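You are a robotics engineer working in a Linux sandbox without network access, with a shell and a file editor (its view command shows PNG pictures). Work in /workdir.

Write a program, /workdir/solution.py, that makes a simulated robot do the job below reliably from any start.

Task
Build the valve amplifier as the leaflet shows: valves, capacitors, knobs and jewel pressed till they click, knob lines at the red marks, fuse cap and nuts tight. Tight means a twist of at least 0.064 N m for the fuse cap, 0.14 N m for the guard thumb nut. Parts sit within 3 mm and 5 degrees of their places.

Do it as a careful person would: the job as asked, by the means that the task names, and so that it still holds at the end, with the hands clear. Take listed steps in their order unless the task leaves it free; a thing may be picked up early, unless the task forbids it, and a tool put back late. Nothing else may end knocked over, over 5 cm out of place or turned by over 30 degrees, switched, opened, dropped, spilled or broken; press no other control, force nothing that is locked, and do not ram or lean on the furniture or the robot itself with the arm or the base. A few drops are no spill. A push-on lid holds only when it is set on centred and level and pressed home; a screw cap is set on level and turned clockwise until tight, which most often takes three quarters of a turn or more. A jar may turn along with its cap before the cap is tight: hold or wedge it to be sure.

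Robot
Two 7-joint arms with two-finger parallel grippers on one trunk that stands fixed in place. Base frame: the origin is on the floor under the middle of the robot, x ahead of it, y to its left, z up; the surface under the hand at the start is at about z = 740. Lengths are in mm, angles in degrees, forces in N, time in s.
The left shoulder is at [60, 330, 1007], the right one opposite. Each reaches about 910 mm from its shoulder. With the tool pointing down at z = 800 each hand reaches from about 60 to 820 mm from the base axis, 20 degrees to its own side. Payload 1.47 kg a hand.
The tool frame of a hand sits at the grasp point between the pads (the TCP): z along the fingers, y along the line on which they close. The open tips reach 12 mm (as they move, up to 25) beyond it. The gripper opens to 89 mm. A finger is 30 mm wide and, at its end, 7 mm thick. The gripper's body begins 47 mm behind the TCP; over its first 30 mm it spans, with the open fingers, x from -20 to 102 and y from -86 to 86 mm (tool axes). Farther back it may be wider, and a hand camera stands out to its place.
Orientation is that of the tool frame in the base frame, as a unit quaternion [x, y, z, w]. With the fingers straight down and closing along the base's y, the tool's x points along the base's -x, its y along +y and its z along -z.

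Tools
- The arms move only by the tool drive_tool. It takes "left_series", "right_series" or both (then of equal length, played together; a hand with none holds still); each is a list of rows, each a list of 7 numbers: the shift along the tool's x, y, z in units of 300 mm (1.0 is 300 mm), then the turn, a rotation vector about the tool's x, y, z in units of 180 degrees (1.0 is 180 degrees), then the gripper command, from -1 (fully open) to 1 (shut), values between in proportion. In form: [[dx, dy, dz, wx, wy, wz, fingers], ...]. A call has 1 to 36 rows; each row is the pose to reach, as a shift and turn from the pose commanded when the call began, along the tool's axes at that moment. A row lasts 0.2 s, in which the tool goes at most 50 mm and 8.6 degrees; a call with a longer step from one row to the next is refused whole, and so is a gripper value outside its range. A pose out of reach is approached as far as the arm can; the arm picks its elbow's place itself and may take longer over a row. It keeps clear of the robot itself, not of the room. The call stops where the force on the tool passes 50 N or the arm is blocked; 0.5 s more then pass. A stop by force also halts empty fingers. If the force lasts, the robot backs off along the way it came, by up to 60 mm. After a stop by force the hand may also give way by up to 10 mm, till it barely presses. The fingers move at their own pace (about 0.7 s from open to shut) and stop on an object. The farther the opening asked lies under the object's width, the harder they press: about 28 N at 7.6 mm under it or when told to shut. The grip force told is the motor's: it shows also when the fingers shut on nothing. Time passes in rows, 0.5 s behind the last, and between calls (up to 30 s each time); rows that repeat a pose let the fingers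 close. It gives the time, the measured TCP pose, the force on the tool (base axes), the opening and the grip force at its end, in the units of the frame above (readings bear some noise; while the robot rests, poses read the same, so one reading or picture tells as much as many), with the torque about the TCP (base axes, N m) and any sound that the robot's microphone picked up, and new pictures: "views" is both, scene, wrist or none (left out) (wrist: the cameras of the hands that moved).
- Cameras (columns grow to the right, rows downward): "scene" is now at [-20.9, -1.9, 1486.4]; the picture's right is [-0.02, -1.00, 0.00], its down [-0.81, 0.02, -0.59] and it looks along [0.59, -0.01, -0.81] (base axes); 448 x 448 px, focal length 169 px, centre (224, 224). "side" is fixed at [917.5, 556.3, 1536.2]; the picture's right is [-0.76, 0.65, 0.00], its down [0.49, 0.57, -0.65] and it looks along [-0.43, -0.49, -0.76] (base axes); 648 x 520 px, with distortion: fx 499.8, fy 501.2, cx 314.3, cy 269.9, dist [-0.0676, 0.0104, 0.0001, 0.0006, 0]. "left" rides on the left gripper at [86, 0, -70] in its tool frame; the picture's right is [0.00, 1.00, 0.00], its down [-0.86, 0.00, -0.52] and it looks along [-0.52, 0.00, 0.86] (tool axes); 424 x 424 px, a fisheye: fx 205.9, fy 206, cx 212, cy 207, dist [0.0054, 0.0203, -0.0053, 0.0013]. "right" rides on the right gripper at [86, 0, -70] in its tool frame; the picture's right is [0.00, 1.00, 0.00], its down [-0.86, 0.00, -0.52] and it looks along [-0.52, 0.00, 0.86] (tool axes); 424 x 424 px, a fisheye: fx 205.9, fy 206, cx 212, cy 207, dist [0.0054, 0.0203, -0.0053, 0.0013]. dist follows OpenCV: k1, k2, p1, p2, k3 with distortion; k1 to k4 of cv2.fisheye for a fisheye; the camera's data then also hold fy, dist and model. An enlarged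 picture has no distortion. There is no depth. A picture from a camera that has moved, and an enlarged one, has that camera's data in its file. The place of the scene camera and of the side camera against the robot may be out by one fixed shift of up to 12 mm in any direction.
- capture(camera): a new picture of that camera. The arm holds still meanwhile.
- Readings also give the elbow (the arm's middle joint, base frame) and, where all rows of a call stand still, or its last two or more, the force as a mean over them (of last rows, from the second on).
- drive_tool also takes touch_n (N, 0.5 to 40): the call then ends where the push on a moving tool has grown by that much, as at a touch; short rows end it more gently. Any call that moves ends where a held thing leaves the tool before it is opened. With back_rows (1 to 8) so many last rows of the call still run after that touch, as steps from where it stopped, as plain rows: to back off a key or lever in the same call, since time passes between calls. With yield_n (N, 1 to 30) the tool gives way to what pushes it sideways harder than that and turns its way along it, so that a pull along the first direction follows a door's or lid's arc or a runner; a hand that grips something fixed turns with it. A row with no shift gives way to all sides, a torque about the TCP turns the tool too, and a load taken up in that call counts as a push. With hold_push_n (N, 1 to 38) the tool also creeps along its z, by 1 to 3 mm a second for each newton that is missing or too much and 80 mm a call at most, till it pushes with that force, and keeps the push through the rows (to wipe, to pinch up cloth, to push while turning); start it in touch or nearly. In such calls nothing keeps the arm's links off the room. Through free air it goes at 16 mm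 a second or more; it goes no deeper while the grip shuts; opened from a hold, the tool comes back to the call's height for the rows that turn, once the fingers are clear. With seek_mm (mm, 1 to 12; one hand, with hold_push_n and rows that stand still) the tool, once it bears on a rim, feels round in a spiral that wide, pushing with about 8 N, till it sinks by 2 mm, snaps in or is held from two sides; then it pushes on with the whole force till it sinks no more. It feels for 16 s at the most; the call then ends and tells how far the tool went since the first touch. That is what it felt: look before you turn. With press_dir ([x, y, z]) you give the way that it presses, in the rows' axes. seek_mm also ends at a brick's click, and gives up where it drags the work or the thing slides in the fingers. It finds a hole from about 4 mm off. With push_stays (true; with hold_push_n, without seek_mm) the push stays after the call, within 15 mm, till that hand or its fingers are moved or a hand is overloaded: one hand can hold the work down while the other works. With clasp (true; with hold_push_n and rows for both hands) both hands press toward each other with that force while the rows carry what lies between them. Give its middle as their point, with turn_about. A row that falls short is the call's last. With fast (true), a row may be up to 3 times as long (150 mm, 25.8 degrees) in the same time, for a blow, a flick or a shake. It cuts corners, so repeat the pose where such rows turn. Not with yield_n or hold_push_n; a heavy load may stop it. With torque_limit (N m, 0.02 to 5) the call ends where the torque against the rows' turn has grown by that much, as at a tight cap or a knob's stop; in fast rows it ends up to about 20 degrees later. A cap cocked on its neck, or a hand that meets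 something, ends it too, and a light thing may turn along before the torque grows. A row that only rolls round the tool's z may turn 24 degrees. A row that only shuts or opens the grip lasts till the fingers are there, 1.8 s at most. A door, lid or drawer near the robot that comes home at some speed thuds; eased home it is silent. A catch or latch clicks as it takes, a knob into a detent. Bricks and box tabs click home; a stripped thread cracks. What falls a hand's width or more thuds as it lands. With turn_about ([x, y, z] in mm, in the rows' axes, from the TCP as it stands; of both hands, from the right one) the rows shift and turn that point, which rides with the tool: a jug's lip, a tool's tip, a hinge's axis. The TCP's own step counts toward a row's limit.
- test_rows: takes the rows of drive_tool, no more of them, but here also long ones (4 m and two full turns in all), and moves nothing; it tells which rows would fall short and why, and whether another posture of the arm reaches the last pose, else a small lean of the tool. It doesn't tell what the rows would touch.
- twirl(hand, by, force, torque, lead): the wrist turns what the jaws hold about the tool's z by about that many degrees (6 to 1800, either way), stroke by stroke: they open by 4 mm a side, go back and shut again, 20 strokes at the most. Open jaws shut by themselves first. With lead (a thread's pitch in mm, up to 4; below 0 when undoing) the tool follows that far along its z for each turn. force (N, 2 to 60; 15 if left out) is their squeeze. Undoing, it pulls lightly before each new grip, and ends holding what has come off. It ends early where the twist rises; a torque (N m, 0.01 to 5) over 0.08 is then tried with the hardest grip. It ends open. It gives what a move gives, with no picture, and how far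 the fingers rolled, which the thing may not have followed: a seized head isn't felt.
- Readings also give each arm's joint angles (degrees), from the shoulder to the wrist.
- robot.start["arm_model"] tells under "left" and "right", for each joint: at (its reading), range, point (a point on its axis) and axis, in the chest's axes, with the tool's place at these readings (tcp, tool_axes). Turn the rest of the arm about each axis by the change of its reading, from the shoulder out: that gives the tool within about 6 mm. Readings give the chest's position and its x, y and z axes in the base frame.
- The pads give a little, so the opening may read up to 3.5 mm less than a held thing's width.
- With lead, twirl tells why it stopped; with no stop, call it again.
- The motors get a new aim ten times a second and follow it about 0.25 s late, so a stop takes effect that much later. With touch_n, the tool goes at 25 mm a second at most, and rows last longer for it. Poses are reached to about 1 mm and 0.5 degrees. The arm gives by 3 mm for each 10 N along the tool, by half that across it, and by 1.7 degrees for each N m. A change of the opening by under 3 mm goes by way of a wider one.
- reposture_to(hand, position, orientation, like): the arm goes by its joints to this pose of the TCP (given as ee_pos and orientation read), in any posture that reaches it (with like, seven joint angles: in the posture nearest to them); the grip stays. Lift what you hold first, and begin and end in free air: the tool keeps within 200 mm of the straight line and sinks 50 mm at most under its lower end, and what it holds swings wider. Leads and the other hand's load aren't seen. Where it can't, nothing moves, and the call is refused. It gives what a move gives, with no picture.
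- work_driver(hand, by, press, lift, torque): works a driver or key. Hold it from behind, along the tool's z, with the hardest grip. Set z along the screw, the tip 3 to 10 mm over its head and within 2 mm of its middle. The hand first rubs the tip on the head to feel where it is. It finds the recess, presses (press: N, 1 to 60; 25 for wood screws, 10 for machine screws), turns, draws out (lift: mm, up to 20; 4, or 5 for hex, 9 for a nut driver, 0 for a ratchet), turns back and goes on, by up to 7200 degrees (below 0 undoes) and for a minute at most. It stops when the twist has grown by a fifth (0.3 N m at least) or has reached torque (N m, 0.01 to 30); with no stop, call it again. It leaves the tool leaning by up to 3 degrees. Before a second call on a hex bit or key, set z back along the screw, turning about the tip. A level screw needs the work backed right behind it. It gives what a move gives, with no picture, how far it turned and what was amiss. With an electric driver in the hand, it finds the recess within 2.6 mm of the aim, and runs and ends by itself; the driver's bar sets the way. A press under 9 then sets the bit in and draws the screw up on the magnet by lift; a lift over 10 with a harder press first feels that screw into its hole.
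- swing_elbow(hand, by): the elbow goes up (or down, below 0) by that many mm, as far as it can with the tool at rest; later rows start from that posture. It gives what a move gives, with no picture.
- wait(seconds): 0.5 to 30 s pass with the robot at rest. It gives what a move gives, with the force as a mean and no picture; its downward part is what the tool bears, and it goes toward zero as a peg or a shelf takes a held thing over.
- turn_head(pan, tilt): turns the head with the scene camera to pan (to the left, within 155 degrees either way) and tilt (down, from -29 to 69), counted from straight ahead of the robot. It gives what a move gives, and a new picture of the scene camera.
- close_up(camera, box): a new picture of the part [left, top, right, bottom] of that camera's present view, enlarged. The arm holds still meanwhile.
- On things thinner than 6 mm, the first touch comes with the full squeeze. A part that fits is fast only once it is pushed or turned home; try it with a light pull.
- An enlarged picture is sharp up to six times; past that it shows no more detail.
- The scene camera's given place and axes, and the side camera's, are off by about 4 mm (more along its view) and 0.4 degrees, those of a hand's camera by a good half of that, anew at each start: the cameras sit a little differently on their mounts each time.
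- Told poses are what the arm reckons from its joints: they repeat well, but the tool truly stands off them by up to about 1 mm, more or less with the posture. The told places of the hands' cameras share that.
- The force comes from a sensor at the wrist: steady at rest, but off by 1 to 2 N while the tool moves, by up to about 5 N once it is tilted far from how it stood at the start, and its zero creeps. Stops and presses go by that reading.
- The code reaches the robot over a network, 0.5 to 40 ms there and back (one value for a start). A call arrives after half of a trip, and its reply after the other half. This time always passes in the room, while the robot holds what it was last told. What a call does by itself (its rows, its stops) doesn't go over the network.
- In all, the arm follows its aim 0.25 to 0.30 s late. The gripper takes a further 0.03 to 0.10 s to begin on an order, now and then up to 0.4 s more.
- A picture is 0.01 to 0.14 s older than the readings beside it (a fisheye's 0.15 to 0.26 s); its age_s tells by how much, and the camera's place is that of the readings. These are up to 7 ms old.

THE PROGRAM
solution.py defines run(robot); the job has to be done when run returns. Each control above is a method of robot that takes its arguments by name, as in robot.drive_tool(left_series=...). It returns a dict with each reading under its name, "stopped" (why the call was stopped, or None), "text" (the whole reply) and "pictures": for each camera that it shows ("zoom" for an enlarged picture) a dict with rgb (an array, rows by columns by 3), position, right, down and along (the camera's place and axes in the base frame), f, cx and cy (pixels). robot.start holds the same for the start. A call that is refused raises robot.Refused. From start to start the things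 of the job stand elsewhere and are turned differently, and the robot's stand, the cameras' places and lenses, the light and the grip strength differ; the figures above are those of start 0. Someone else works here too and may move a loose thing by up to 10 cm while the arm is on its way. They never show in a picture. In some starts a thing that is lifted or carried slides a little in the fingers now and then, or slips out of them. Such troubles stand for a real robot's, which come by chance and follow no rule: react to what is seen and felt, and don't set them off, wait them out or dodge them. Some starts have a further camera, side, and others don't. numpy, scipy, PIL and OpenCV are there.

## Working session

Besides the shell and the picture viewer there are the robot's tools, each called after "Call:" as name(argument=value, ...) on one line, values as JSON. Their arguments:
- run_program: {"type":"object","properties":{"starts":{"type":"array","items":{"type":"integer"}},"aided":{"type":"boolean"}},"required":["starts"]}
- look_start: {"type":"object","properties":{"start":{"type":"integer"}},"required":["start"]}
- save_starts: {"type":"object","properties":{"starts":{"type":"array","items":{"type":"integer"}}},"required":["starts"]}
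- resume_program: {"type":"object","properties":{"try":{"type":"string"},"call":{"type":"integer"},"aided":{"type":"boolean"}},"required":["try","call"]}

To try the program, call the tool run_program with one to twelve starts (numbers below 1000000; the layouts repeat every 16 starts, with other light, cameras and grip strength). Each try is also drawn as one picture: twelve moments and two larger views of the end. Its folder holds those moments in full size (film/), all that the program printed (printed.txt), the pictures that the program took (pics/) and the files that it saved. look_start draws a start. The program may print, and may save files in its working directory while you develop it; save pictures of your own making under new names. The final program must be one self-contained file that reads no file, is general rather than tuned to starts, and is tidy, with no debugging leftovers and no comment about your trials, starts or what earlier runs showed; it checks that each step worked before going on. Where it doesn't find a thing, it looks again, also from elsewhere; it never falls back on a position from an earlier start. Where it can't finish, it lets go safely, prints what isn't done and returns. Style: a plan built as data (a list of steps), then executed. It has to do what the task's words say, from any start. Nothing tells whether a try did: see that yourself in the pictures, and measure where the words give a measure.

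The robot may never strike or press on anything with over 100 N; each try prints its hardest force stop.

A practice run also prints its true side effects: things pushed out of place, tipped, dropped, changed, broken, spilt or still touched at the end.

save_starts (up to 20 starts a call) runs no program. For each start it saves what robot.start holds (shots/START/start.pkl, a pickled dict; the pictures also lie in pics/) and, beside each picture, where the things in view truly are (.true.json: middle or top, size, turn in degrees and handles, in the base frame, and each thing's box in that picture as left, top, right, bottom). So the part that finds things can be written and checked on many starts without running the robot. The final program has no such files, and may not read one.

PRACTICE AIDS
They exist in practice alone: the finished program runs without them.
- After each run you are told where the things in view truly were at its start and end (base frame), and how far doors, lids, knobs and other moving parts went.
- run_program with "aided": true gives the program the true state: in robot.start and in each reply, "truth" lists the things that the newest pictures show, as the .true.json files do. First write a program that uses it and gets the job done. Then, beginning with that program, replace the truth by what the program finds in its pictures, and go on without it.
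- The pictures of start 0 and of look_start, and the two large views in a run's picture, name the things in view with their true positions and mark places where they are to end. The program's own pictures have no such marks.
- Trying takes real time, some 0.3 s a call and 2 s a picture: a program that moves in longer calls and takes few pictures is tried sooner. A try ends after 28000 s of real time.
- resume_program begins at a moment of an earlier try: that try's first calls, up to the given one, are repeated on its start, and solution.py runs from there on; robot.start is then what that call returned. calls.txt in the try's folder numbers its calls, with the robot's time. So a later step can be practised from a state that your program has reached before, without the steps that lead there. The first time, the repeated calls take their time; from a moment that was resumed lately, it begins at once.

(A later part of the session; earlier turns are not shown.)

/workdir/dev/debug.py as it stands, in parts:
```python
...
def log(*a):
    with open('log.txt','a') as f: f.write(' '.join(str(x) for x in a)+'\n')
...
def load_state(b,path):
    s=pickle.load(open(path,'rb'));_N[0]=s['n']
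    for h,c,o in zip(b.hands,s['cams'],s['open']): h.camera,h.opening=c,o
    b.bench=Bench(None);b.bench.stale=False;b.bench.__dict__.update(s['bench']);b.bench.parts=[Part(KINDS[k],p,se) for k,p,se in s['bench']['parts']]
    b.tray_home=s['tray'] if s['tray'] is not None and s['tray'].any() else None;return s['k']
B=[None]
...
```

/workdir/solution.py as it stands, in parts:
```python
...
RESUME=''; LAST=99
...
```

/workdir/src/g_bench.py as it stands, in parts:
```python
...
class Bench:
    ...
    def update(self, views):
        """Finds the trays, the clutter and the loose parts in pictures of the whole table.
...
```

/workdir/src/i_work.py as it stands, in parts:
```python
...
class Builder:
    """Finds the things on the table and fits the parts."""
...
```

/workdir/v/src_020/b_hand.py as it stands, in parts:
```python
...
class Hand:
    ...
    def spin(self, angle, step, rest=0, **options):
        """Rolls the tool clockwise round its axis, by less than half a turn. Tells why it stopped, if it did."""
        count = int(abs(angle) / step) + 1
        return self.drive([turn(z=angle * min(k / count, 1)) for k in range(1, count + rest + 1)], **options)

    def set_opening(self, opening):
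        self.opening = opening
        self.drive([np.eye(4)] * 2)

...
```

```bash
cd /workdir && cat src/h_grasp.py; cat dev/debug.py dev/main.py dv.sh build.py lg.sh
```

```text
# ---------------------------------------------------------------- choosing grasps

PLAY = 10.0
HOVER = 12.0


@dataclass
class Transfer:
    """A way to move a part: the hand, the part's pose in the tool frame, the width gripped, and where it goes."""
    hand: Hand
    grip: np.ndarray
    width: float
    goal: np.ndarray
    to_seat: bool
    cost: float


def pinching(point, yaw, lean, width, bite, offset=0.0):
    """The tool pose that has this point between the pads, bite from their tips and offset toward their lower side."""
    return downward(point, yaw, lean) @ shift(offset * np.sign(lean), 0, bite - tip_reach(width))


def ways_to_take(part):
    """Tool poses that take a part, with the width between the pads. A lying part is taken across or by its ends."""
    kind, (length, width, height) = part.kind, part.kind.shape.size
    if not part.upright:
        in_tray = part.middle[2] - width / 2 > TABLE + TRAY_FLOOR / 2
        dip = np.clip(part.middle[2] - TABLE - TRAY_NESTS, 3.5, 9) if in_tray else 9
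        dip = min(dip, max(width / 2 - 2.2, 1.4))
        holds = [(0.42, 0, width), (0.55, 0, width), (0.7, 0, width), (0.5, 90, height)]
        for (share, yaw, across), side, lean in product(holds, (0, 180), range(-60, 61, 10)):
            sine, cosine = abs(np.sin(np.radians(lean))), np.cos(np.radians(lean))
            offset = 16 - min(8, dip)
            yield pinching(apply(part.pose, share * height * UP), bearing(part.pose[:3, 2]) + yaw + side, lean, across,
                           (dip - (16 - offset) * sine) / cosine, offset), across
        return
    tips = kind.tips if part.pose[2, 3] > TABLE + TRAY_RIM else max(kind.tips, 1.7)
    bite = min(12, (height - tips) / 2)
    for yaw, lean in product(range(0, 360, 15 if kind.round else 90), range(-20, 71, 10) if kind.round else [0]):
        across = length if yaw % 180 else width
        sine, cosine = abs(np.sin(np.radians(lean))), np.cos(np.radians(lean))
        offset = 8 * (height < 25)
        level = max(tips + bite, min(tips, 4) + bite * cosine + (16 - offset) * sine)
        if across + PLAY < OPEN and (level < height - 2 or not lean):
            yield pinching(apply(part.pose, level * UP), yaw_of(part.pose) + yaw, lean, across, bite, offset), across


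def clearance(tool, width, points):
    """The gap between these points and the gripper, on its way in along its axis."""
    boxes = np.array(gripper_boxes(width))
    low, high = boxes[:, 0::2] - (0, 0, 300), boxes[:, 1::2]
    local = apply(inverse(tool), points)
    local = local[(abs(local[:, :2] - (25, 0)) < 105).all(1) & (local[:, 2] < 45), None]
    return np.maximum(low - local, local - high).max(2).min(initial=20.0)


def in_the_way(tool, target, points):
    """How far these points reach into the camera's sight of a target."""
    sight = apply(tool, CAMERA_MOUNT[:3, 3]) - target
    rays = points[points[:, 2] > target[2] + 5] - target
    along = np.clip(rays @ unit(sight), 0, np.linalg.norm(sight))
    return 16 - np.linalg.norm(rays - along[:, None] * unit(sight), axis=1).min(initial=16.0)


def strain(hand, tool, width, points, lift=30.0):
    """How awkward this tool pose is; without bound if the arm cannot take it or would hit something."""
    reach, roll = min(hand.spare_reach(tool), hand.spare_reach(shift(z=lift) @ tool)), abs(hand.roll(tool))
    lowest = apply(tool, gripper_corners(width))[:, 2].min()
    lean = 180 - tilt_of(tool)
    sideways = lean * (1 - heading(bearing(tool[:3, 3] - hand.shoulder)) @ heading(bearing(tool[:3, 2])))
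    if reach < 4 or roll > 155 or lowest < TABLE + 1.5 or sideways > 55:
        return np.inf
    gap = clearance(tool, width + PLAY, points[points[:, 2] > lowest - 1])
    return 30 / gap + 20 / reach + 2 * (roll / 150) ** 4 + lean / 10 + sideways / 10 if gap > 1 else np.inf


def free_spots(room, hand, part, count=6):
    """Places on the bare table where this hand can comfortably set a part down and take it again."""
    reach = span(GRID, hand.shoulder)
    merit = np.minimum(room, 90) - abs(reach - 480) / 5 - abs(GRID[..., 1] - hand.sign * 150) / 15
    merit[(room < min(25 + part.kind.shape.size[0] / 2, 0.7 * room.max())) | (reach < 330) | (reach > 660)] = -np.inf
    spots = []
    while len(spots) < count and np.isfinite(merit.max()):
        spots.append(GRID[np.unravel_index(merit.argmax(), merit.shape)])
        merit[span(GRID, spots[-1]) < 70] = -np.inf
    return spots


def takes_of(bench, hands, part, *without):
    """The clear ways to take a part, easiest first: cost, hand, the part's pose in the tool frame, and width."""
    points, missed = bench.obstacles(part, *without), bench.missed(part)
    near = points[span(points, part.middle) < 280]
    takes = [(cost + angle_between(hand.pose, tool) / 200 + in_the_way(tool @ shift(z=-40), part.middle, near) / 3
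              + sum(15 for old in missed if angle_between(old, tool) < 25), hand, inverse(tool) @ part.pose, width)
             for hand in hands for tool, width in ways_to_take(part)
             if (cost := strain(hand, tool, width, near)) < np.inf]
    return sorted(takes, key=lambda take: take[0])


def best_transfer(takes, goals, points, steepest, lift=None):
    """The easiest pair of a take and one of its hand's goals. Goals that are seats are entered from this lift."""
    found, known = None, {}
    for cost, hand, grip, width in takes:
        if 180 - tilt_of(grip) > steepest or found and cost > found.cost:
            continue
        for extra, goal in goals[hand]:
            tool = goal @ inverse(grip)
            key = hand, *np.round(tool[:3, :3], 1).flat, *np.round(tool[:3, 3] / 5)
            if key not in known:
                near = points[span(points, goal[:3, 3]) < 280]
                known[key] = strain(hand, tool, width, near, lift or 30)
                if lift and known[key] < np.inf:
                    known[key] += in_the_way(shift(z=lift) @ tool, goal[:3, 3] + lift * UP, near) / 2
            if cost + extra + known[key] < (found.cost if found else np.inf):
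                found = Transfer(hand, grip, width, goal, bool(lift), cost + extra + known[key])
    return found


def plan_rest(bench, part, takes):
    """The best way to stand a part on a free spot, or else to lay it there."""
    room, points, shape = bench.free(), bench.obstacles(part), part.kind.shape
    spots = {hand: free_spots(room, hand, part) for hand in {take[1] for take in takes}}

    def goals(attitude, swings, care):
        return {hand: [(rank / 3 + care * abs(swing), goal) for rank, spot in enumerate(spots[hand]) for swing in swings
                       for goal in [standing(*spot, bearing(hand.shoulder - spot) + swing) @ attitude]
                       if room[cell_of(apply(goal, shape.surface()))].min() > 6] for hand in spots}

    found = best_transfer(takes, goals(np.eye(4), range(0, 360, 30), 0), points, 62)
    if found or part.upright:
        return found
    on_side = shift(z=shape.size[0] / 2) @ inverse(standing(*part.middle, bearing(part.pose[:3, 2]))) @ part.pose
    return best_transfer(takes, goals(on_side, range(-90, 91, 30), 0.1), points, 180)


def plan_transfer(bench, hands, part, step=None):
    """The best way to bring a part to a step's seat; failing that, to a free spot."""
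    takes, found = takes_of(bench, hands, part), None
    if step:
        seats = dict.fromkeys(hands, [(0, bench.seat(step, facing)) for facing in step.facings])
        found = best_transfer(takes, seats, bench.obstacles(part), 1 if step.twist else 21, step.entry + HOVER)
    return found or plan_rest(bench, part, takes)


def blocker_of(bench, hands, part):
    """A loose neighbour that keeps the fingers from a part and can itself be set aside."""
    for other in sorted(bench.parts, key=lambda other: span(other.middle, part.middle))[1:5]:
        if not other.seated and takes_of(bench, hands, part, other) and plan_transfer(bench, hands, other):
            return other
    return None


def shortfall(hands, errands, way=0.0):
    """How far the worst of these places, shifted this way, lies beyond the easy reach of the hand on its part's side."""
    return max([14 - min(hands, key=lambda hand: span(hand.shoulder, part.middle)).spare_reach(downward(place + way, 0))
                for part, place in errands] + [0.0])


def plan_way(bench, pose, size, drawback):
    """The shortest clear way to slide a box over the table that leaves little of this drawback."""
    room, outline = bench.free(cleared=within(pose, size, 3)), apply(pose, box_points((*size[:2], 0), 10))

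    def cost(way):
        gap = room[cell_of(outline + np.linspace(0.25, 1, 4)[:, None, None] * way)].min()
        return np.linalg.norm(way) / 10 + drawback(way) + (300 / (gap + 3) if way.any() else 25)

    ways = map(np.array, product(range(0, -261, -10), range(-90, 91, 10), [0]))
    return min((way for way in ways if not 0 < np.linalg.norm(way) < 25), key=cost)


def chassis_way(bench, hands, tolerated):
    """How to slide the chassis so that the hands reach its seats, and the parts that lie close beside it."""
    loose = [(part, step) for step in PLAN for part in bench.loose(step.kind)]
    errands = [(part, apply(bench.chassis, step.seat) + UP * (step.entry + HOVER + step.kind.tips + 25))
               for part, step in loose]
    hemmed = [part.middle for part in {part for part, _ in loose}
              if 0 < beyond(bench.chassis, CHASSIS.size, part.middle) < 45
              and not any(take[0] < 20 for take in takes_of(bench, hands, part))]
    if shortfall(hands, errands) < tolerated and not hemmed:
        return np.zeros(3)
    return plan_way(bench, bench.chassis, CHASSIS.size, lambda way: 2 * shortfall(hands, errands, way) + sum(
        5 * max(45 - beyond(bench.chassis, CHASSIS.size, middle - way), 0) for middle in hemmed))


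def tray_way(bench, hands):
    """How to slide the plate's tray so that a hand reaches the plate."""
    errands = [(plate, plate.middle + 20 * UP) for plate in bench.loose(PLATE)
               if within(bench.trays[0], TRAYS[0].size, 0, plate.middle)]
    if shortfall(hands, errands) < 6:
        return np.zeros(3)
    return plan_way(bench, bench.trays[0], TRAYS[0].size, lambda way: 10 * shortfall(hands, errands, way))


def plan_drag(hands, holds, points, middle, way):
    """The hand, tool pose and width that best draw a thing this way by one of its holds."""
    drags = []
    for hand, (tool, width) in product(hands, holds):
        cost = strain(hand, tool, width, points) + strain(hand, shift(*way) @ tool, width, apply(shift(*way), points))
        lever = abs(np.cross(tool[:3, 3] - middle, unit(way))[2])
        drags.append((cost + lever / 20 - 2 * abs(tool[:3, 1] @ unit(way)), hand, tool, width))
    cost, hand, tool, width = min(drags, key=lambda drag: drag[0])
    if cost == np.inf:
        raise Trouble('there is no way to take hold and draw')
    return hand, tool, width


def plan_chassis_drag(bench, hands, way):
    """The chassis is held by its transformer."""
    size = (66, 52) if bench.loose(COVER) else COVER.shape.size[:2]
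    holds = [(bench.chassis @ pinching((0, 60, 78), yaw, lean, width, 12), width)
             for yaw, width in zip((90, 0, 270, 180), size * 2) for lean in range(0, 41, 10)]
    points = bench.obstacles()
    return plan_drag(hands, holds, points[~within(bench.chassis @ shift(y=60), size, 2, points)], bench.chassis[:3, 3], way)


def plan_tray_drag(bench, hands, way):
    """The plate's tray is held by its wall, with the finger tips on its floor."""
    tray, (length, width, _) = bench.trays[0], TRAYS[0].size
    holds = [(tray @ turn(z=side) @ pinching((along, half - 2, TRAY_FLOOR), yaw, 0, 4, 0), 4)
             for side, half in zip((0, 90, 180, 270), (width / 2, length / 2) * 2)
             for along, yaw in product(range(-80, 81, 20), (0, 180))]
    points = bench.obstacles()
    low = within(tray, TRAYS[0].size, 2, points) & (points[:, 2] < TABLE + TRAY_RIM + 1)
    return plan_drag(hands, holds, points[~low], tray[:3, 3], way)


import time, pickle, os, traceback
np.set_printoptions(precision=2, suppress=True, linewidth=250, legacy='1.25')
_N=[0];SH=[];T0=time.time()
def log(*a):
    with open('log.txt','a') as f: f.write(' '.join(str(x) for x in a)+'\n')
def log_call(h,control,args,r):
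    _N[0]+=1;rows=args.get(h.side+'_series')
    o={k:v for k,v in args.items() if not k.endswith('series') and k not in('hand','position','orientation','like')}
    extra=[l for l in r['text'].splitlines() if l.startswith('heard')]
    log(f'   #{_N[0]} {r["clock"]} {h.side[0]} {control[:5]} {len(rows) if rows else ""} {o or ""} p{h.pose[:3,3]} F{h.force} M{h.read("moment")} w{h.width} q={h.read("joint angles")[[2,4,5,6]].round().astype(int)}',(r['stopped'] or '')[:95],*extra)
def log_picture(h,r,pose):
    _N[0]+=1
    s=dict(pic=r['pictures']['zoom'],pose=pose,side=h.side,width=h.width,tag=_N[0],camera=h.camera.copy(),truth=r.get('truth'),load=(KINDS.index(h.load.kind),h.grip.copy()) if h.load else None,
           chassis=B[0].bench.chassis.copy() if B[0].bench else None,parts=[(KINDS.index(p.kind),p.pose.copy(),p.seated) for p in B[0].bench.parts] if B[0].bench else [])
    os.makedirs('shots',exist_ok=True);pickle.dump(s,open(f'shots/{_N[0]:04d}.pkl','wb'));log(f'   #{_N[0]} picture')
def log_after(b,hand,part,step):
    hand.drive([np.eye(4)]);v=hand.picture(part.middle,max(part.kind.shape.size)/2+25)
    o=f'after support {support(part.kind.shape,part.pose,[v]):.2f}'
    for t in pickle.load(open(f'shots/{_N[0]:04d}.pkl','rb'))['truth'] or []:
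        if t['name'].endswith(part.kind.name) and span(t['centre'],part.middle)<15: o+=f' TRUTH {apply(inverse(b.bench.chassis),t["centre"])} foot {t["foot_top_z"][0]-TABLE} tilt {t["tilt"]} yaw {wrap(t["yaw"]-yaw_of(b.bench.chassis)):.0f}'
    log(o)
def save_state(b,k):
    pickle.dump(dict(k=k,n=_N[0],cams=[h.camera for h in b.hands],open=[h.opening for h in b.hands],bench={**b.bench.__dict__,'parts':[(KINDS.index(p.kind),p.pose,p.seated) for p in b.bench.parts],'misses':[]},tray=b.tray_home),open(f'state{k}.pkl','wb'))
    log('STATE',k,'call',_N[0],'wall',round(time.time()-T0))
def load_state(b,path):
    s=pickle.load(open(path,'rb'));_N[0]=s['n']
    for h,c,o in zip(b.hands,s['cams'],s['open']): h.camera,h.opening=c,o
    b.bench=Bench(None);b.bench.stale=False;b.bench.__dict__.update(s['bench']);b.bench.parts=[Part(KINDS[k],p,se) for k,p,se in s['bench']['parts']]
    b.tray_home=s['tray'] if s['tray'] is not None and s['tray'].any() else None;return s['k']
B=[None]
def log_load(b,hand):
    part=Part(hand.load.kind,hand.held)
    for t in pickle.load(open(f'shots/{_N[0]:04d}.pkl','rb'))['truth'] or []:
        if t['name'].endswith(part.kind.name) and np.linalg.norm(t['centre']-part.middle)<30: log('   INHAND err',(np.array(t['centre'])-part.middle)@hand.pose[:3,:3],'tilt',t['tilt'],round(tilt_of(part.pose),1),'yaw',round(wrap(t['yaw']+(90 if part.kind is KNOB else -90)-yaw_of(part.pose)),1) if part.kind.mark else '')
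def run(robot):
    b=B[0]=Builder(robot);first=0
    try:
        if RESUME: first=load_state(b,RESUME)
        else:
            b.persist(lambda: True)
        for k,step in enumerate(PLAN):
            if k<first or k>=LAST: continue
            save_state(b,k);b.persist(b.install,step)
        save_state(b,98)
        if LAST>17: b.persist(b.return_tray)
        save_state(b,99)
    except Exception:
        log(traceback.format_exc());print(traceback.format_exc()[-300:])
    b.recover()
    for h in b.hands: b.park(h)
#!/bin/bash
# dev build: ./dv.sh [state.pkl] [last]
cd /workdir; (cat src/[a-i]_*.py dev/debug.py; echo "RESUME='$1'; LAST=${2:-99}"; cat ${3:-dev/main.py}) > solution.py; python3 -m py_compile solution.py
"""final build: strips the log lines"""
import glob,re,py_compile
L=[]
for f in sorted(glob.glob('/workdir/src/[a-j]_*.py')): L+=open(f).read().rstrip('\n').split('\n')+['','']
out=[l for l in L if not re.match(r'\s*log(_\w+)?\(',l) and not l.endswith('# dev')]
open('/workdir/solution.py','w').write('\n'.join(out).rstrip('\n')+'\n');py_compile.compile('/workdir/solution.py',doraise=True)
print(len(out),'lines; longest',max(map(len,out)))
#!/bin/bash
# compact view of a dev log
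for d in "$@"; do echo "== $d"; grep -E '^(drag|TROUBLE|after|Trace|[A-Za-z]*Error|.*Trouble|STATE 99|transfer|room|feel)|crack|thud|pop' $d/log.txt | sed -E 's/^after \[[^]]*\] tilt [0-9.]* support/  after/; s/  +/ /g' | cut -c1-150; done
```

```bash
cd /workdir && ls runs | tail -20; ls runs/021_start42; grep -n "STATE" runs/021_start42/log.txt
```

```text
017_start27
018_start17
018_start20
018_start27
018_start28
019_start0
020_start32
020_start33
020_start34
020_start35
020_start36
020_start37
021_start38
021_start39
021_start40
021_start41
021_start42
021_start43
021_start44
021_start45
calls.txt
film
film.png
log.txt
pics
printed.txt
shots
solution.py
state0.pkl
state1.pkl
state10.pkl
state11.pkl
state12.pkl
state13.pkl
state14.pkl
state15.pkl
state2.pkl
state3.pkl
state4.pkl
state5.pkl
state6.pkl
state7.pkl
state8.pkl
state9.pkl
130:STATE 0 call 110 wall 254
207:STATE 1 call 160 wall 338
269:STATE 2 call 196 wall 382
331:STATE 3 call 233 wall 425
398:STATE 4 call 274 wall 470
464:STATE 5 call 314 wall 517
556:STATE 6 call 375 wall 594
621:STATE 7 call 414 wall 640
679:STATE 8 call 449 wall 677
795:STATE 9 call 522 wall 825
856:STATE 10 call 559 wall 873
944:STATE 11 call 611 wall 938
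1007:STATE 12 call 649 wall 985
1079:STATE 13 call 691 wall 1040
1145:STATE 14 call 729 wall 1085
1261:STATE 15 call 802 wall 1205
```

```bash
cd /workdir && awk '/^STATE 15/{f=1} f' runs/021_start42/log.txt | grep -E "^(twist|room|entered|transfer)" | cut -c1-100 | head -120
```

```text
transfer thumb nut left True 6.4 lean 0 0 [648.02 -35.1  878.  ]
entered [0.6  0.3  6.19]
room 80 90
twist 0 0.0 144.2 [-0.4  0.2  3.6] 0.0
twist 90 0.02 143.7 [ 3.5 -1.2  2.2] 0.0
twist -80 -0.013 138.6 [ 0.1 -1.4 -0.5] 170.0
twist 90 -0.003 137.7 [ 0.7 -2.5  3.5] 170.0
twist -80 -0.012 138.0 [ 0.4 -1.4 -0.8] 340.0
twist 90 0.018 137.5 [1.1 0.3 2.4] 340.0
twist -80 -0.003 137.6 [ 3.2 -2.7 -0.7] 510.0
twist 90 0.007 136.5 [ 1.1 -0.7  2.9] 510.0
twist -80 -0.002 138.0 [ 0.3 -0.4 -0.6] 680.0
twist 90 0.018 137.4 [ 0.3 -0.8  3.2] 680.0
twist -80 0.008 137.9 [ 1.7 -2.2 -0.6] 850.0
twist 90 0.028 137.3 [-0.2 -1.3  3.2] 850.0
twist -80 -0.002 137.8 [ 0.4 -1.3 -0.7] 1020.0
twist 90 0.018 136.6 [-0.3 -1.   3.2] 1020.0
twist -80 0.008 137.9 [ 0.4 -1.2 -0.4] 1190.0
twist 90 0.018 137.0 [-1.5 -1.8  3.3] 1190.0
twist -80 0.007 137.7 [ 0.7 -0.8 -0.5] 1360.0
twist 90 -0.003 136.7 [-1.1  0.   3.4] 1360.0
twist -80 -0.004 137.8 [ 0.3 -0.8 -0.8] 1530.0
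twist 90 -0.004 136.9 [ 1.5 -2.7  2.1] 1530.0
twist -80 -0.003 138.5 [ 2.9 -1.8  0.8] 1700.0
twist 90 0.017 137.8 [ 0.6 -1.2  3. ] 1700.0
twist -80 0.007 137.7 [ 0.6 -1.1 -1.2] 1870.0
twist 90 0.007 136.7 [-2.6 -0.3  3.4] 1870.0
twist -80 -0.023 137.9 [ 4.7 -3.1 -1.1] 2040.0
twist 90 -0.003 137.0 [ 1.7 -1.   2.4] 2040.0
twist -80 -0.003 137.8 [ 0.  -0.1 -0.8] 2210.0
twist -30 -0.053 137.7 [ 0.7 -1.  -0.4] 2210.0
twist -28 0.057 137.6 [ 0.9 -0.6 -0.5] 2210.0
twist -25 0.077 137.6 [ 0.7 -0.6 -0.5] 2210.0
twist -22 0.097 137.6 [ 0.6 -0.8 -1. ] 2210.0
twist -19 0.087 137.6 [ 0.2 -1.1 -0.6] 2210.0
twist -16 0.067 137.6 [ 0.6 -0.7 -0.8] 2210.0
twist -13 0.057 137.6 [ 0.6 -0.3 -0.4] 2210.0
twist -10 0.037 137.6 [-0.3  0.  -0.7] 2210.0
twist -7 0.007 137.6 [ 1.3 -1.5 -0.8] 2210.0
twist -4 0.057 137.6 [ 0.3 -0.2 -0.7] 2210.0
twist 0 0.077 137.6 [ 1.4 -1.1 -0.7] 2210.0
twist 2 0.097 137.6 [ 0.1 -0.8 -0.4] 2210.0
twist 5 0.087 137.6 [ 0.2 -0.7 -0.8] 2210.0
twist 6 -0.023 137.5 [ 0.5 -0.4 -0.9] 2210.0
twist 9 0.087 137.5 [-0.5 -0.6 -0.8] 2210.0
twist 12 0.137 137.5 [ 1.  -1.  -0.7] 2210.0
twist 15 0.107 137.5 [ 1.  -0.8 -0.9] 2210.0
twist 18 0.097 137.5 [ 1.4 -0.6 -0.9] 2210.0
twist 21 0.097 137.5 [ 1.4 -0.5 -0.7] 2210.0
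twist 24 0.027 137.5 [ 0.8 -1.5 -0.8] 2210.0
twist 27 0.027 137.5 [ 0.4 -0.8 -1.1] 2210.0
twist 30 0.007 137.5 [ 0.6 -0.8 -0.2] 2210.0
twist 33 0.077 137.5 [ 0.1 -1.1 -0.6] 2210.0
twist 36 0.087 137.5 [-0.5 -0.6  0.1] 2210.0
twist 39 0.107 137.5 [ 0.4 -1.  -0.9] 2210.0
twist 42 0.137 137.5 [ 1.1 -1.  -0.8] 2210.0
twist 45 0.127 137.5 [ 1.  -1.5 -0.8] 2210.0
twist 48 0.097 137.5 [ 0.2 -0.9 -0.8] 2210.0
twist 51 0.077 137.5 [ 0.7 -1.1 -0.7] 2210.0
twist 69 -0.013 136.9 [ 1.1  0.  -0.7] 2210.0
twist 71 0.157 136.9 [-0.3 -0.5 -0.4] 2210.0
twist 74 0.137 136.9 [ 1.9 -1.9 -0.7] 2210.0
twist 77 0.107 136.9 [ 1.  -1.2 -0.5] 2210.0
twist 80 0.147 136.9 [ 0.3 -0.5 -0.6] 2210.0
twist 83 0.077 136.8 [ 0.5 -1.1 -0.7] 2210.0
twist 87 0.047 136.8 [-0.3 -0.4  0. ] 2210.0
twist -80 0.018 137.9 [ 1.2 -1.6 -1.2] 2380.0
twist -77 0.178 137.9 [-0.1 -0.9 -0.1] 2380.0
twist -74 0.118 137.9 [-0.3 -0.5  0.2] 2380.0
twist -71 0.128 137.9 [ 1.7 -1.8 -1. ] 2380.0
twist -68 0.108 137.9 [ 1.5 -1.4 -0.7] 2380.0
twist -65 0.078 137.9 [ 1.5 -1.6 -1. ] 2380.0
twist -62 0.058 137.9 [ 1.9 -1.5 -1.4] 2380.0
twist -51 -0.082 137.5 [ 1.8 -1.  -1. ] 2380.0
twist -48 0.128 137.4 [ 0.7 -1.1 -1.3] 2380.0
twist -45 0.108 137.4 [ 0.  -1.  -0.6] 2380.0
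twist -42 0.128 137.4 [ 1.  -1.1 -0.6] 2380.0
twist -39 0.118 137.4 [ 0.5 -1.1 -1.1] 2380.0
twist -36 0.058 137.4 [ 1.  -1.3 -0.9] 2380.0
twist -33 0.078 137.4 [ 1.4 -1.8 -1.2] 2380.0
twist -30 0.058 137.4 [ 0.5 -1.  -1. ] 2380.0
twist -27 0.048 137.4 [ 0.4 -0.7 -0.7] 2380.0
twist -24 0.018 137.4 [ 0.4 -0.2 -0.6] 2380.0
twist -21 0.058 137.4 [ 0.6 -0.9 -0.6] 2380.0
twist -18 0.088 137.4 [ 0.2 -0.8 -0.4] 2380.0
twist -15 0.128 137.4 [ 0.9 -0.9 -1.2] 2380.0
twist -12 0.118 137.2 [ 1.3 -1.4 -1.7] 2380.0
twist -9 0.128 137.2 [ 1.7 -1.3 -1.5] 2380.0
twist -6 0.088 137.2 [ 0.4 -0.8 -1.2] 2380.0
twist 14 -0.032 136.2 [-0.1 -0.4 -0.6] 2380.0
twist 17 0.108 136.2 [ 1.4 -1.1 -1.4] 2380.0
twist 20 0.128 136.1 [ 0.4 -1.1 -1.2] 2380.0
twist 23 0.138 136.1 [ 1.5 -1.1 -1.5] 2380.0
twist 26 0.068 136.1 [ 0.  -0.9 -1. ] 2380.0
twist 29 0.098 136.2 [ 0.9 -1.4 -1. ] 2380.0
twist 32 0.038 136.1 [ 0.1 -1.2 -0.7] 2380.0
twist 35 0.028 136.4 [ 0.7 -1.9 -1. ] 2380.0
twist 38 -0.032 136.4 [-2.4 -1.  -1. ] 2380.0
twist 41 0.058 136.4 [-2.5 -1.1 -0.7] 2380.0
twist 44 0.118 136.4 [-1.9 -2.8 -1.2] 2380.0
twist 47 0.168 136.5 [-2.1 -2.7 -0.8] 2380.0
twist 50 0.148 136.5 [-1.8 -2.5 -0.6] 2380.0
twist 53 0.128 136.4 [-2.7 -0.9 -0.7] 2380.0
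twist 56 0.128 136.4 [-2.8 -2.1  0. ] 2380.0
twist 59 0.048 136.4 [-1.3 -3.2 -0.7] 2380.0
twist 72 -0.092 136.1 [ 1.7 -3.1 -1. ] 2380.0
twist 74 0.158 136.1 [ 1.2 -1.5 -1.4] 2380.0
twist 77 0.108 136.1 [-0.1 -0.6 -1.2] 2380.0
twist 80 0.128 136.1 [ 1.  -1.3 -1. ] 2380.0
twist 83 0.118 136.1 [ 0.   0.4 -1.5] 2380.0
twist 86 0.088 136.1 [-2.4  0.6 -0.2] 2380.0
twist -80 -0.022 137.9 [ 0.8 -1.5 -1.3] 2550.0
twist -78 0.108 137.9 [ 4.1 -2.8 -1.6] 2550.0
twist -74 0.138 137.9 [ 4.8 -3.1 -1.4] 2550.0
twist -72 0.158 137.9 [ 4.3 -2.6 -1.4] 2550.0
twist -68 0.098 137.9 [ 3.6 -2.4 -1.4] 2550.0
twist -65 0.098 137.9 [ 3.5 -2.7 -1.1] 2550.0
twist -62 0.098 137.9 [ 3.1 -1.7 -0.8] 2550.0
twist -59 0.068 137.9 [-0.4 -0.9 -0.6] 2550.0
twist -44 -0.032 137.4 [ 0.8 -1.3 -1.3] 2550.0
```

```bash
cd /workdir && awk '/^STATE 15/{f=1} f' runs/021_start42/log.txt | grep -n -B6 -A8 "twist -30 -0.053" | cut -c1-220; awk '/^STATE 15/{f=1} f' runs/021_start42/log.txt | grep -B3 -A6 "^entered" | cut -c1-220; tail -5 runs/021_start42/calls.txt; cat runs/021_start42/printed.txt | tail
```

```text
137-   #892 1386.9 l drive 2  p[647.8 -34.  903.1] F[ 0.4 -0.7 -1.1] M[ 0.1   0.05 -0.01] w29.6 q=[ 20 -16  79 -79] 
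138-   #893 1392.3 l drive 24  p[648.4 -33.7 909.5] F[ 0.7 -1.3 -1.1] M[ 0.18  0.09 -0.01] w29.6 q=[-7  5 80 82] 
139-   #894 1393.2 l drive 2  p[649.3 -34.1 907.3] F[ 0.7 -0.8 -1.1] M[ 0.11  0.1  -0.01] w29.6 q=[-7  5 80 83] 
140-   #895 1394.4 l drive 2  p[649.1 -34.  907.3] F[ 0.  -0.1 -0.8] M[ 0.11  0.14 -0.01] w20.1 q=[-7  5 80 83] 
141-twist -80 -0.003 137.8 [ 0.  -0.1 -0.8] 2210.0
142-   #896 1397.5 l drive 31 {'torque_limit': 0.095, 'hold_push_n': 3} p[649.1 -34.  907.2] F[ 0.7 -1.  -0.4] M[ 0.16  0.07 -0.06] w20.1 q=[ 1 -1 78 36] stopped in row 9 (left hand): the torque grew by the amount asked;
143:twist -30 -0.053 137.7 [ 0.7 -1.  -0.4] 2210.0
144-   #897 1398.8 l drive 4  p[649.1 -34.  907.1] F[ 0.9 -0.6 -0.5] M[0.08 0.09 0.05] w20.1 q=[ 1 -1 78 33] 
145-twist -28 0.057 137.6 [ 0.9 -0.6 -0.5] 2210.0
146-   #898 1400.1 l drive 4  p[649.1 -34.  907.1] F[ 0.7 -0.6 -0.5] M[0.07 0.09 0.07] w20.1 q=[ 2 -2 78 30] 
147-twist -25 0.077 137.6 [ 0.7 -0.6 -0.5] 2210.0
148-   #899 1401.5 l drive 4  p[649.1 -34.  907.1] F[ 0.6 -0.8 -1. ] M[0.12 0.13 0.09] w20.1 q=[ 2 -2 78 27] 
149-twist -22 0.097 137.6 [ 0.6 -0.8 -1. ] 2210.0
150-   #900 1402.8 l drive 4  p[649.1 -34.  907.1] F[ 0.2 -1.1 -0.6] M[0.1  0.07 0.08] w20.1 q=[ 3 -2 78 24] 
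151-twist -19 0.087 137.6 [ 0.2 -1.1 -0.6] 2210.0
   sink 144.2 [1.1 1.1 1.8]
   #830 1195.0 l drive 2  p[648.3 -34.1 913.7] F[-0.4  0.2  3.6] M[0.2  0.01 0.  ] w20.1 q=[ 2 -2 80  5] 
   sink 144.2 [-1.1  1.   4.6]
entered [0.6  0.3  6.19]
room 80 90
twist 0 0.0 144.2 [-0.4  0.2  3.6] 0.0
   #831 1199.1 l drive 18 {'torque_limit': 0.095, 'hold_push_n': 3} p[648.8 -33.7 913.2] F[ 3.5 -1.2  2.2] M[ 0.19 -0.01  0.02] w20.1 q=[ 16 -13  80 -80] 
twist 90 0.02 143.7 [ 3.5 -1.2  2.2] 0.0
   #832 1200.7 l drive 2  p[649.  -33.7 913.3] F[ 0.4 -1.1 -0.6] M[ 0.16  0.04 -0.01] w29.9 q=[ 16 -13  80 -80] 
   #833 1206.0 l drive 24  p[647.4 -34.7 907.1] F[ 0.3 -1.2 -0.6] M[ 0.18  0.02 -0.01] w29.9 q=[-10   8  81  82] 
1189 1812.9 s drive_tool
1190 1814.1 s drive_tool
1191 1815.1 s drive_tool
1192 1817.4 s reposture_to
1193 1818.4 s drive_tool
starting over: the guard plate does not go home

    self.screw(hand, step.twist, transfer.width, level)
    ~~~~~~~~~~^^^^^^^^^^^^^^^^^^^^^^^^^^^^^^^^^^^^^^^^^
  File "solution.py", line 1598, in screw
    raise Defeat(f'the {name} is on its thread but does not get tight')
<run_path>.Defeat: the thumb nut is on its thread but does not get tight
```

```bash
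cd /workdir && cat > dev/m_twirl.py <<'EOF'
def run(robot):
    b=B[0]=Builder(robot);load_state(b,RESUME)
    h=b.hands[1]
    for kw in [dict(by=400,force=25,torque=0.2,lead=1.25),dict(by=60,force=60,torque=0.2,lead=1.25),dict(by=60,force=60,torque=0.3),dict(by=30,force=60,torque=0.16)]:
        r=robot.twirl(hand='left',**kw);h.readings.update(r)
        log('TWIRL',kw,'\n',r['text'],'\n',{k:v for k,v in r.items() if k not in('text','truth','pictures') and not k.startswith('right')})
    h.set_opening(0)
    for k in range(15):
        h.spin(3,3,rest=2)
EOF
./dv.sh /workdir/runs/021_start42/state15.pkl 99 dev/m_twirl.py
```

```text
(no output)
```

Call:
resume_program(try="021_start42", call=895, aided=true)

```text
start 42: the program ran to its end; ended at 1488 s after 20 calls; force stops 0; side effects: va nut is still touched; picture: runs/022_start42/film.png
truly, at the start (base frame, mm): amplifier chassis middle [609.0, -10.0, 815.0], turned 163.0 degrees; guard plate middle [754.0, 316.0, 757.0], turned -87.0 degrees; transformer cover middle [668.0, 402.0, 771.0], turned -94.0 degrees; fuse middle [600.0, 224.0, 762.0], turned -87.0 degrees; spacer sleeve middle [675.0, 288.0, 788.0], turned -87.0 degrees; spacer sleeve middle [678.0, 228.0, 788.0], turned -87.0 degrees; fuse cap middle [572.0, 258.0, 757.0], turned -132.0 degrees; guard thumb nut middle [426.0, 356.0, 747.0], turned -30.0 degrees; guard thumb nut middle [465.0, 308.0, 747.0], turned 47.0 degrees; large valve middle [786.0, -178.0, 776.0], turned 97.0 degrees; small valve middle [651.0, -180.0, 767.0], turned 28.0 degrees; capacitor middle [633.0, -369.0, 773.0], turned 19.0 degrees; pointer knob middle [596.0, -264.0, 755.0], turned -70.0 degrees; large valve middle [879.0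, -313.0, 776.0], turned 100.0 degrees; small valve middle [641.0, -309.0, 773.0], turned 137.0 degrees; capacitor middle [695.0, -444.0, 773.0], turned -145.0 degrees
truly, at the end (base frame, mm): amplifier chassis middle [544.0, 7.0, 815.0], turned 153.0 degrees; guard plate middle [549.0, 17.0, 876.0], turned -27.0 degrees; transformer cover middle [517.0, -48.0, 814.0], turned -27.0 degrees; fuse middle [487.0, 114.0, 805.0], turned -25.0 degrees; spacer sleeve middle [649.0, -34.0, 831.0], turned -177.0 degrees; spacer sleeve middle [450.0, 68.0, 831.0], turned -86.0 degrees; fuse cap middle [487.0, 114.0, 814.0], turned 104.0 degrees; guard thumb nut middle [649.0, -34.0, 885.0], turned -52.0 degrees; guard thumb nut middle [465.0, 308.0, 747.0], turned 47.0 degrees; large valve middle [569.0, 8.0, 826.0], turned 154.0 degrees; small valve middle [493.0, 47.0, 817.0], turned 154.0 degrees; capacitor middle [586.0, -82.0, 819.0], turned -54.0 degrees; pointer knob middle [545.0, 85.0, 800.0], turned 152.0 degrees; large valve middle [530.0, 29.0, 825.0], turned 154.0 degrees; small valve middle [608.0, -10.0, 817.0], turned 151.0 degrees; capacitor middle [447.0, -12.0, 817.0], turned -172.0 degrees
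```

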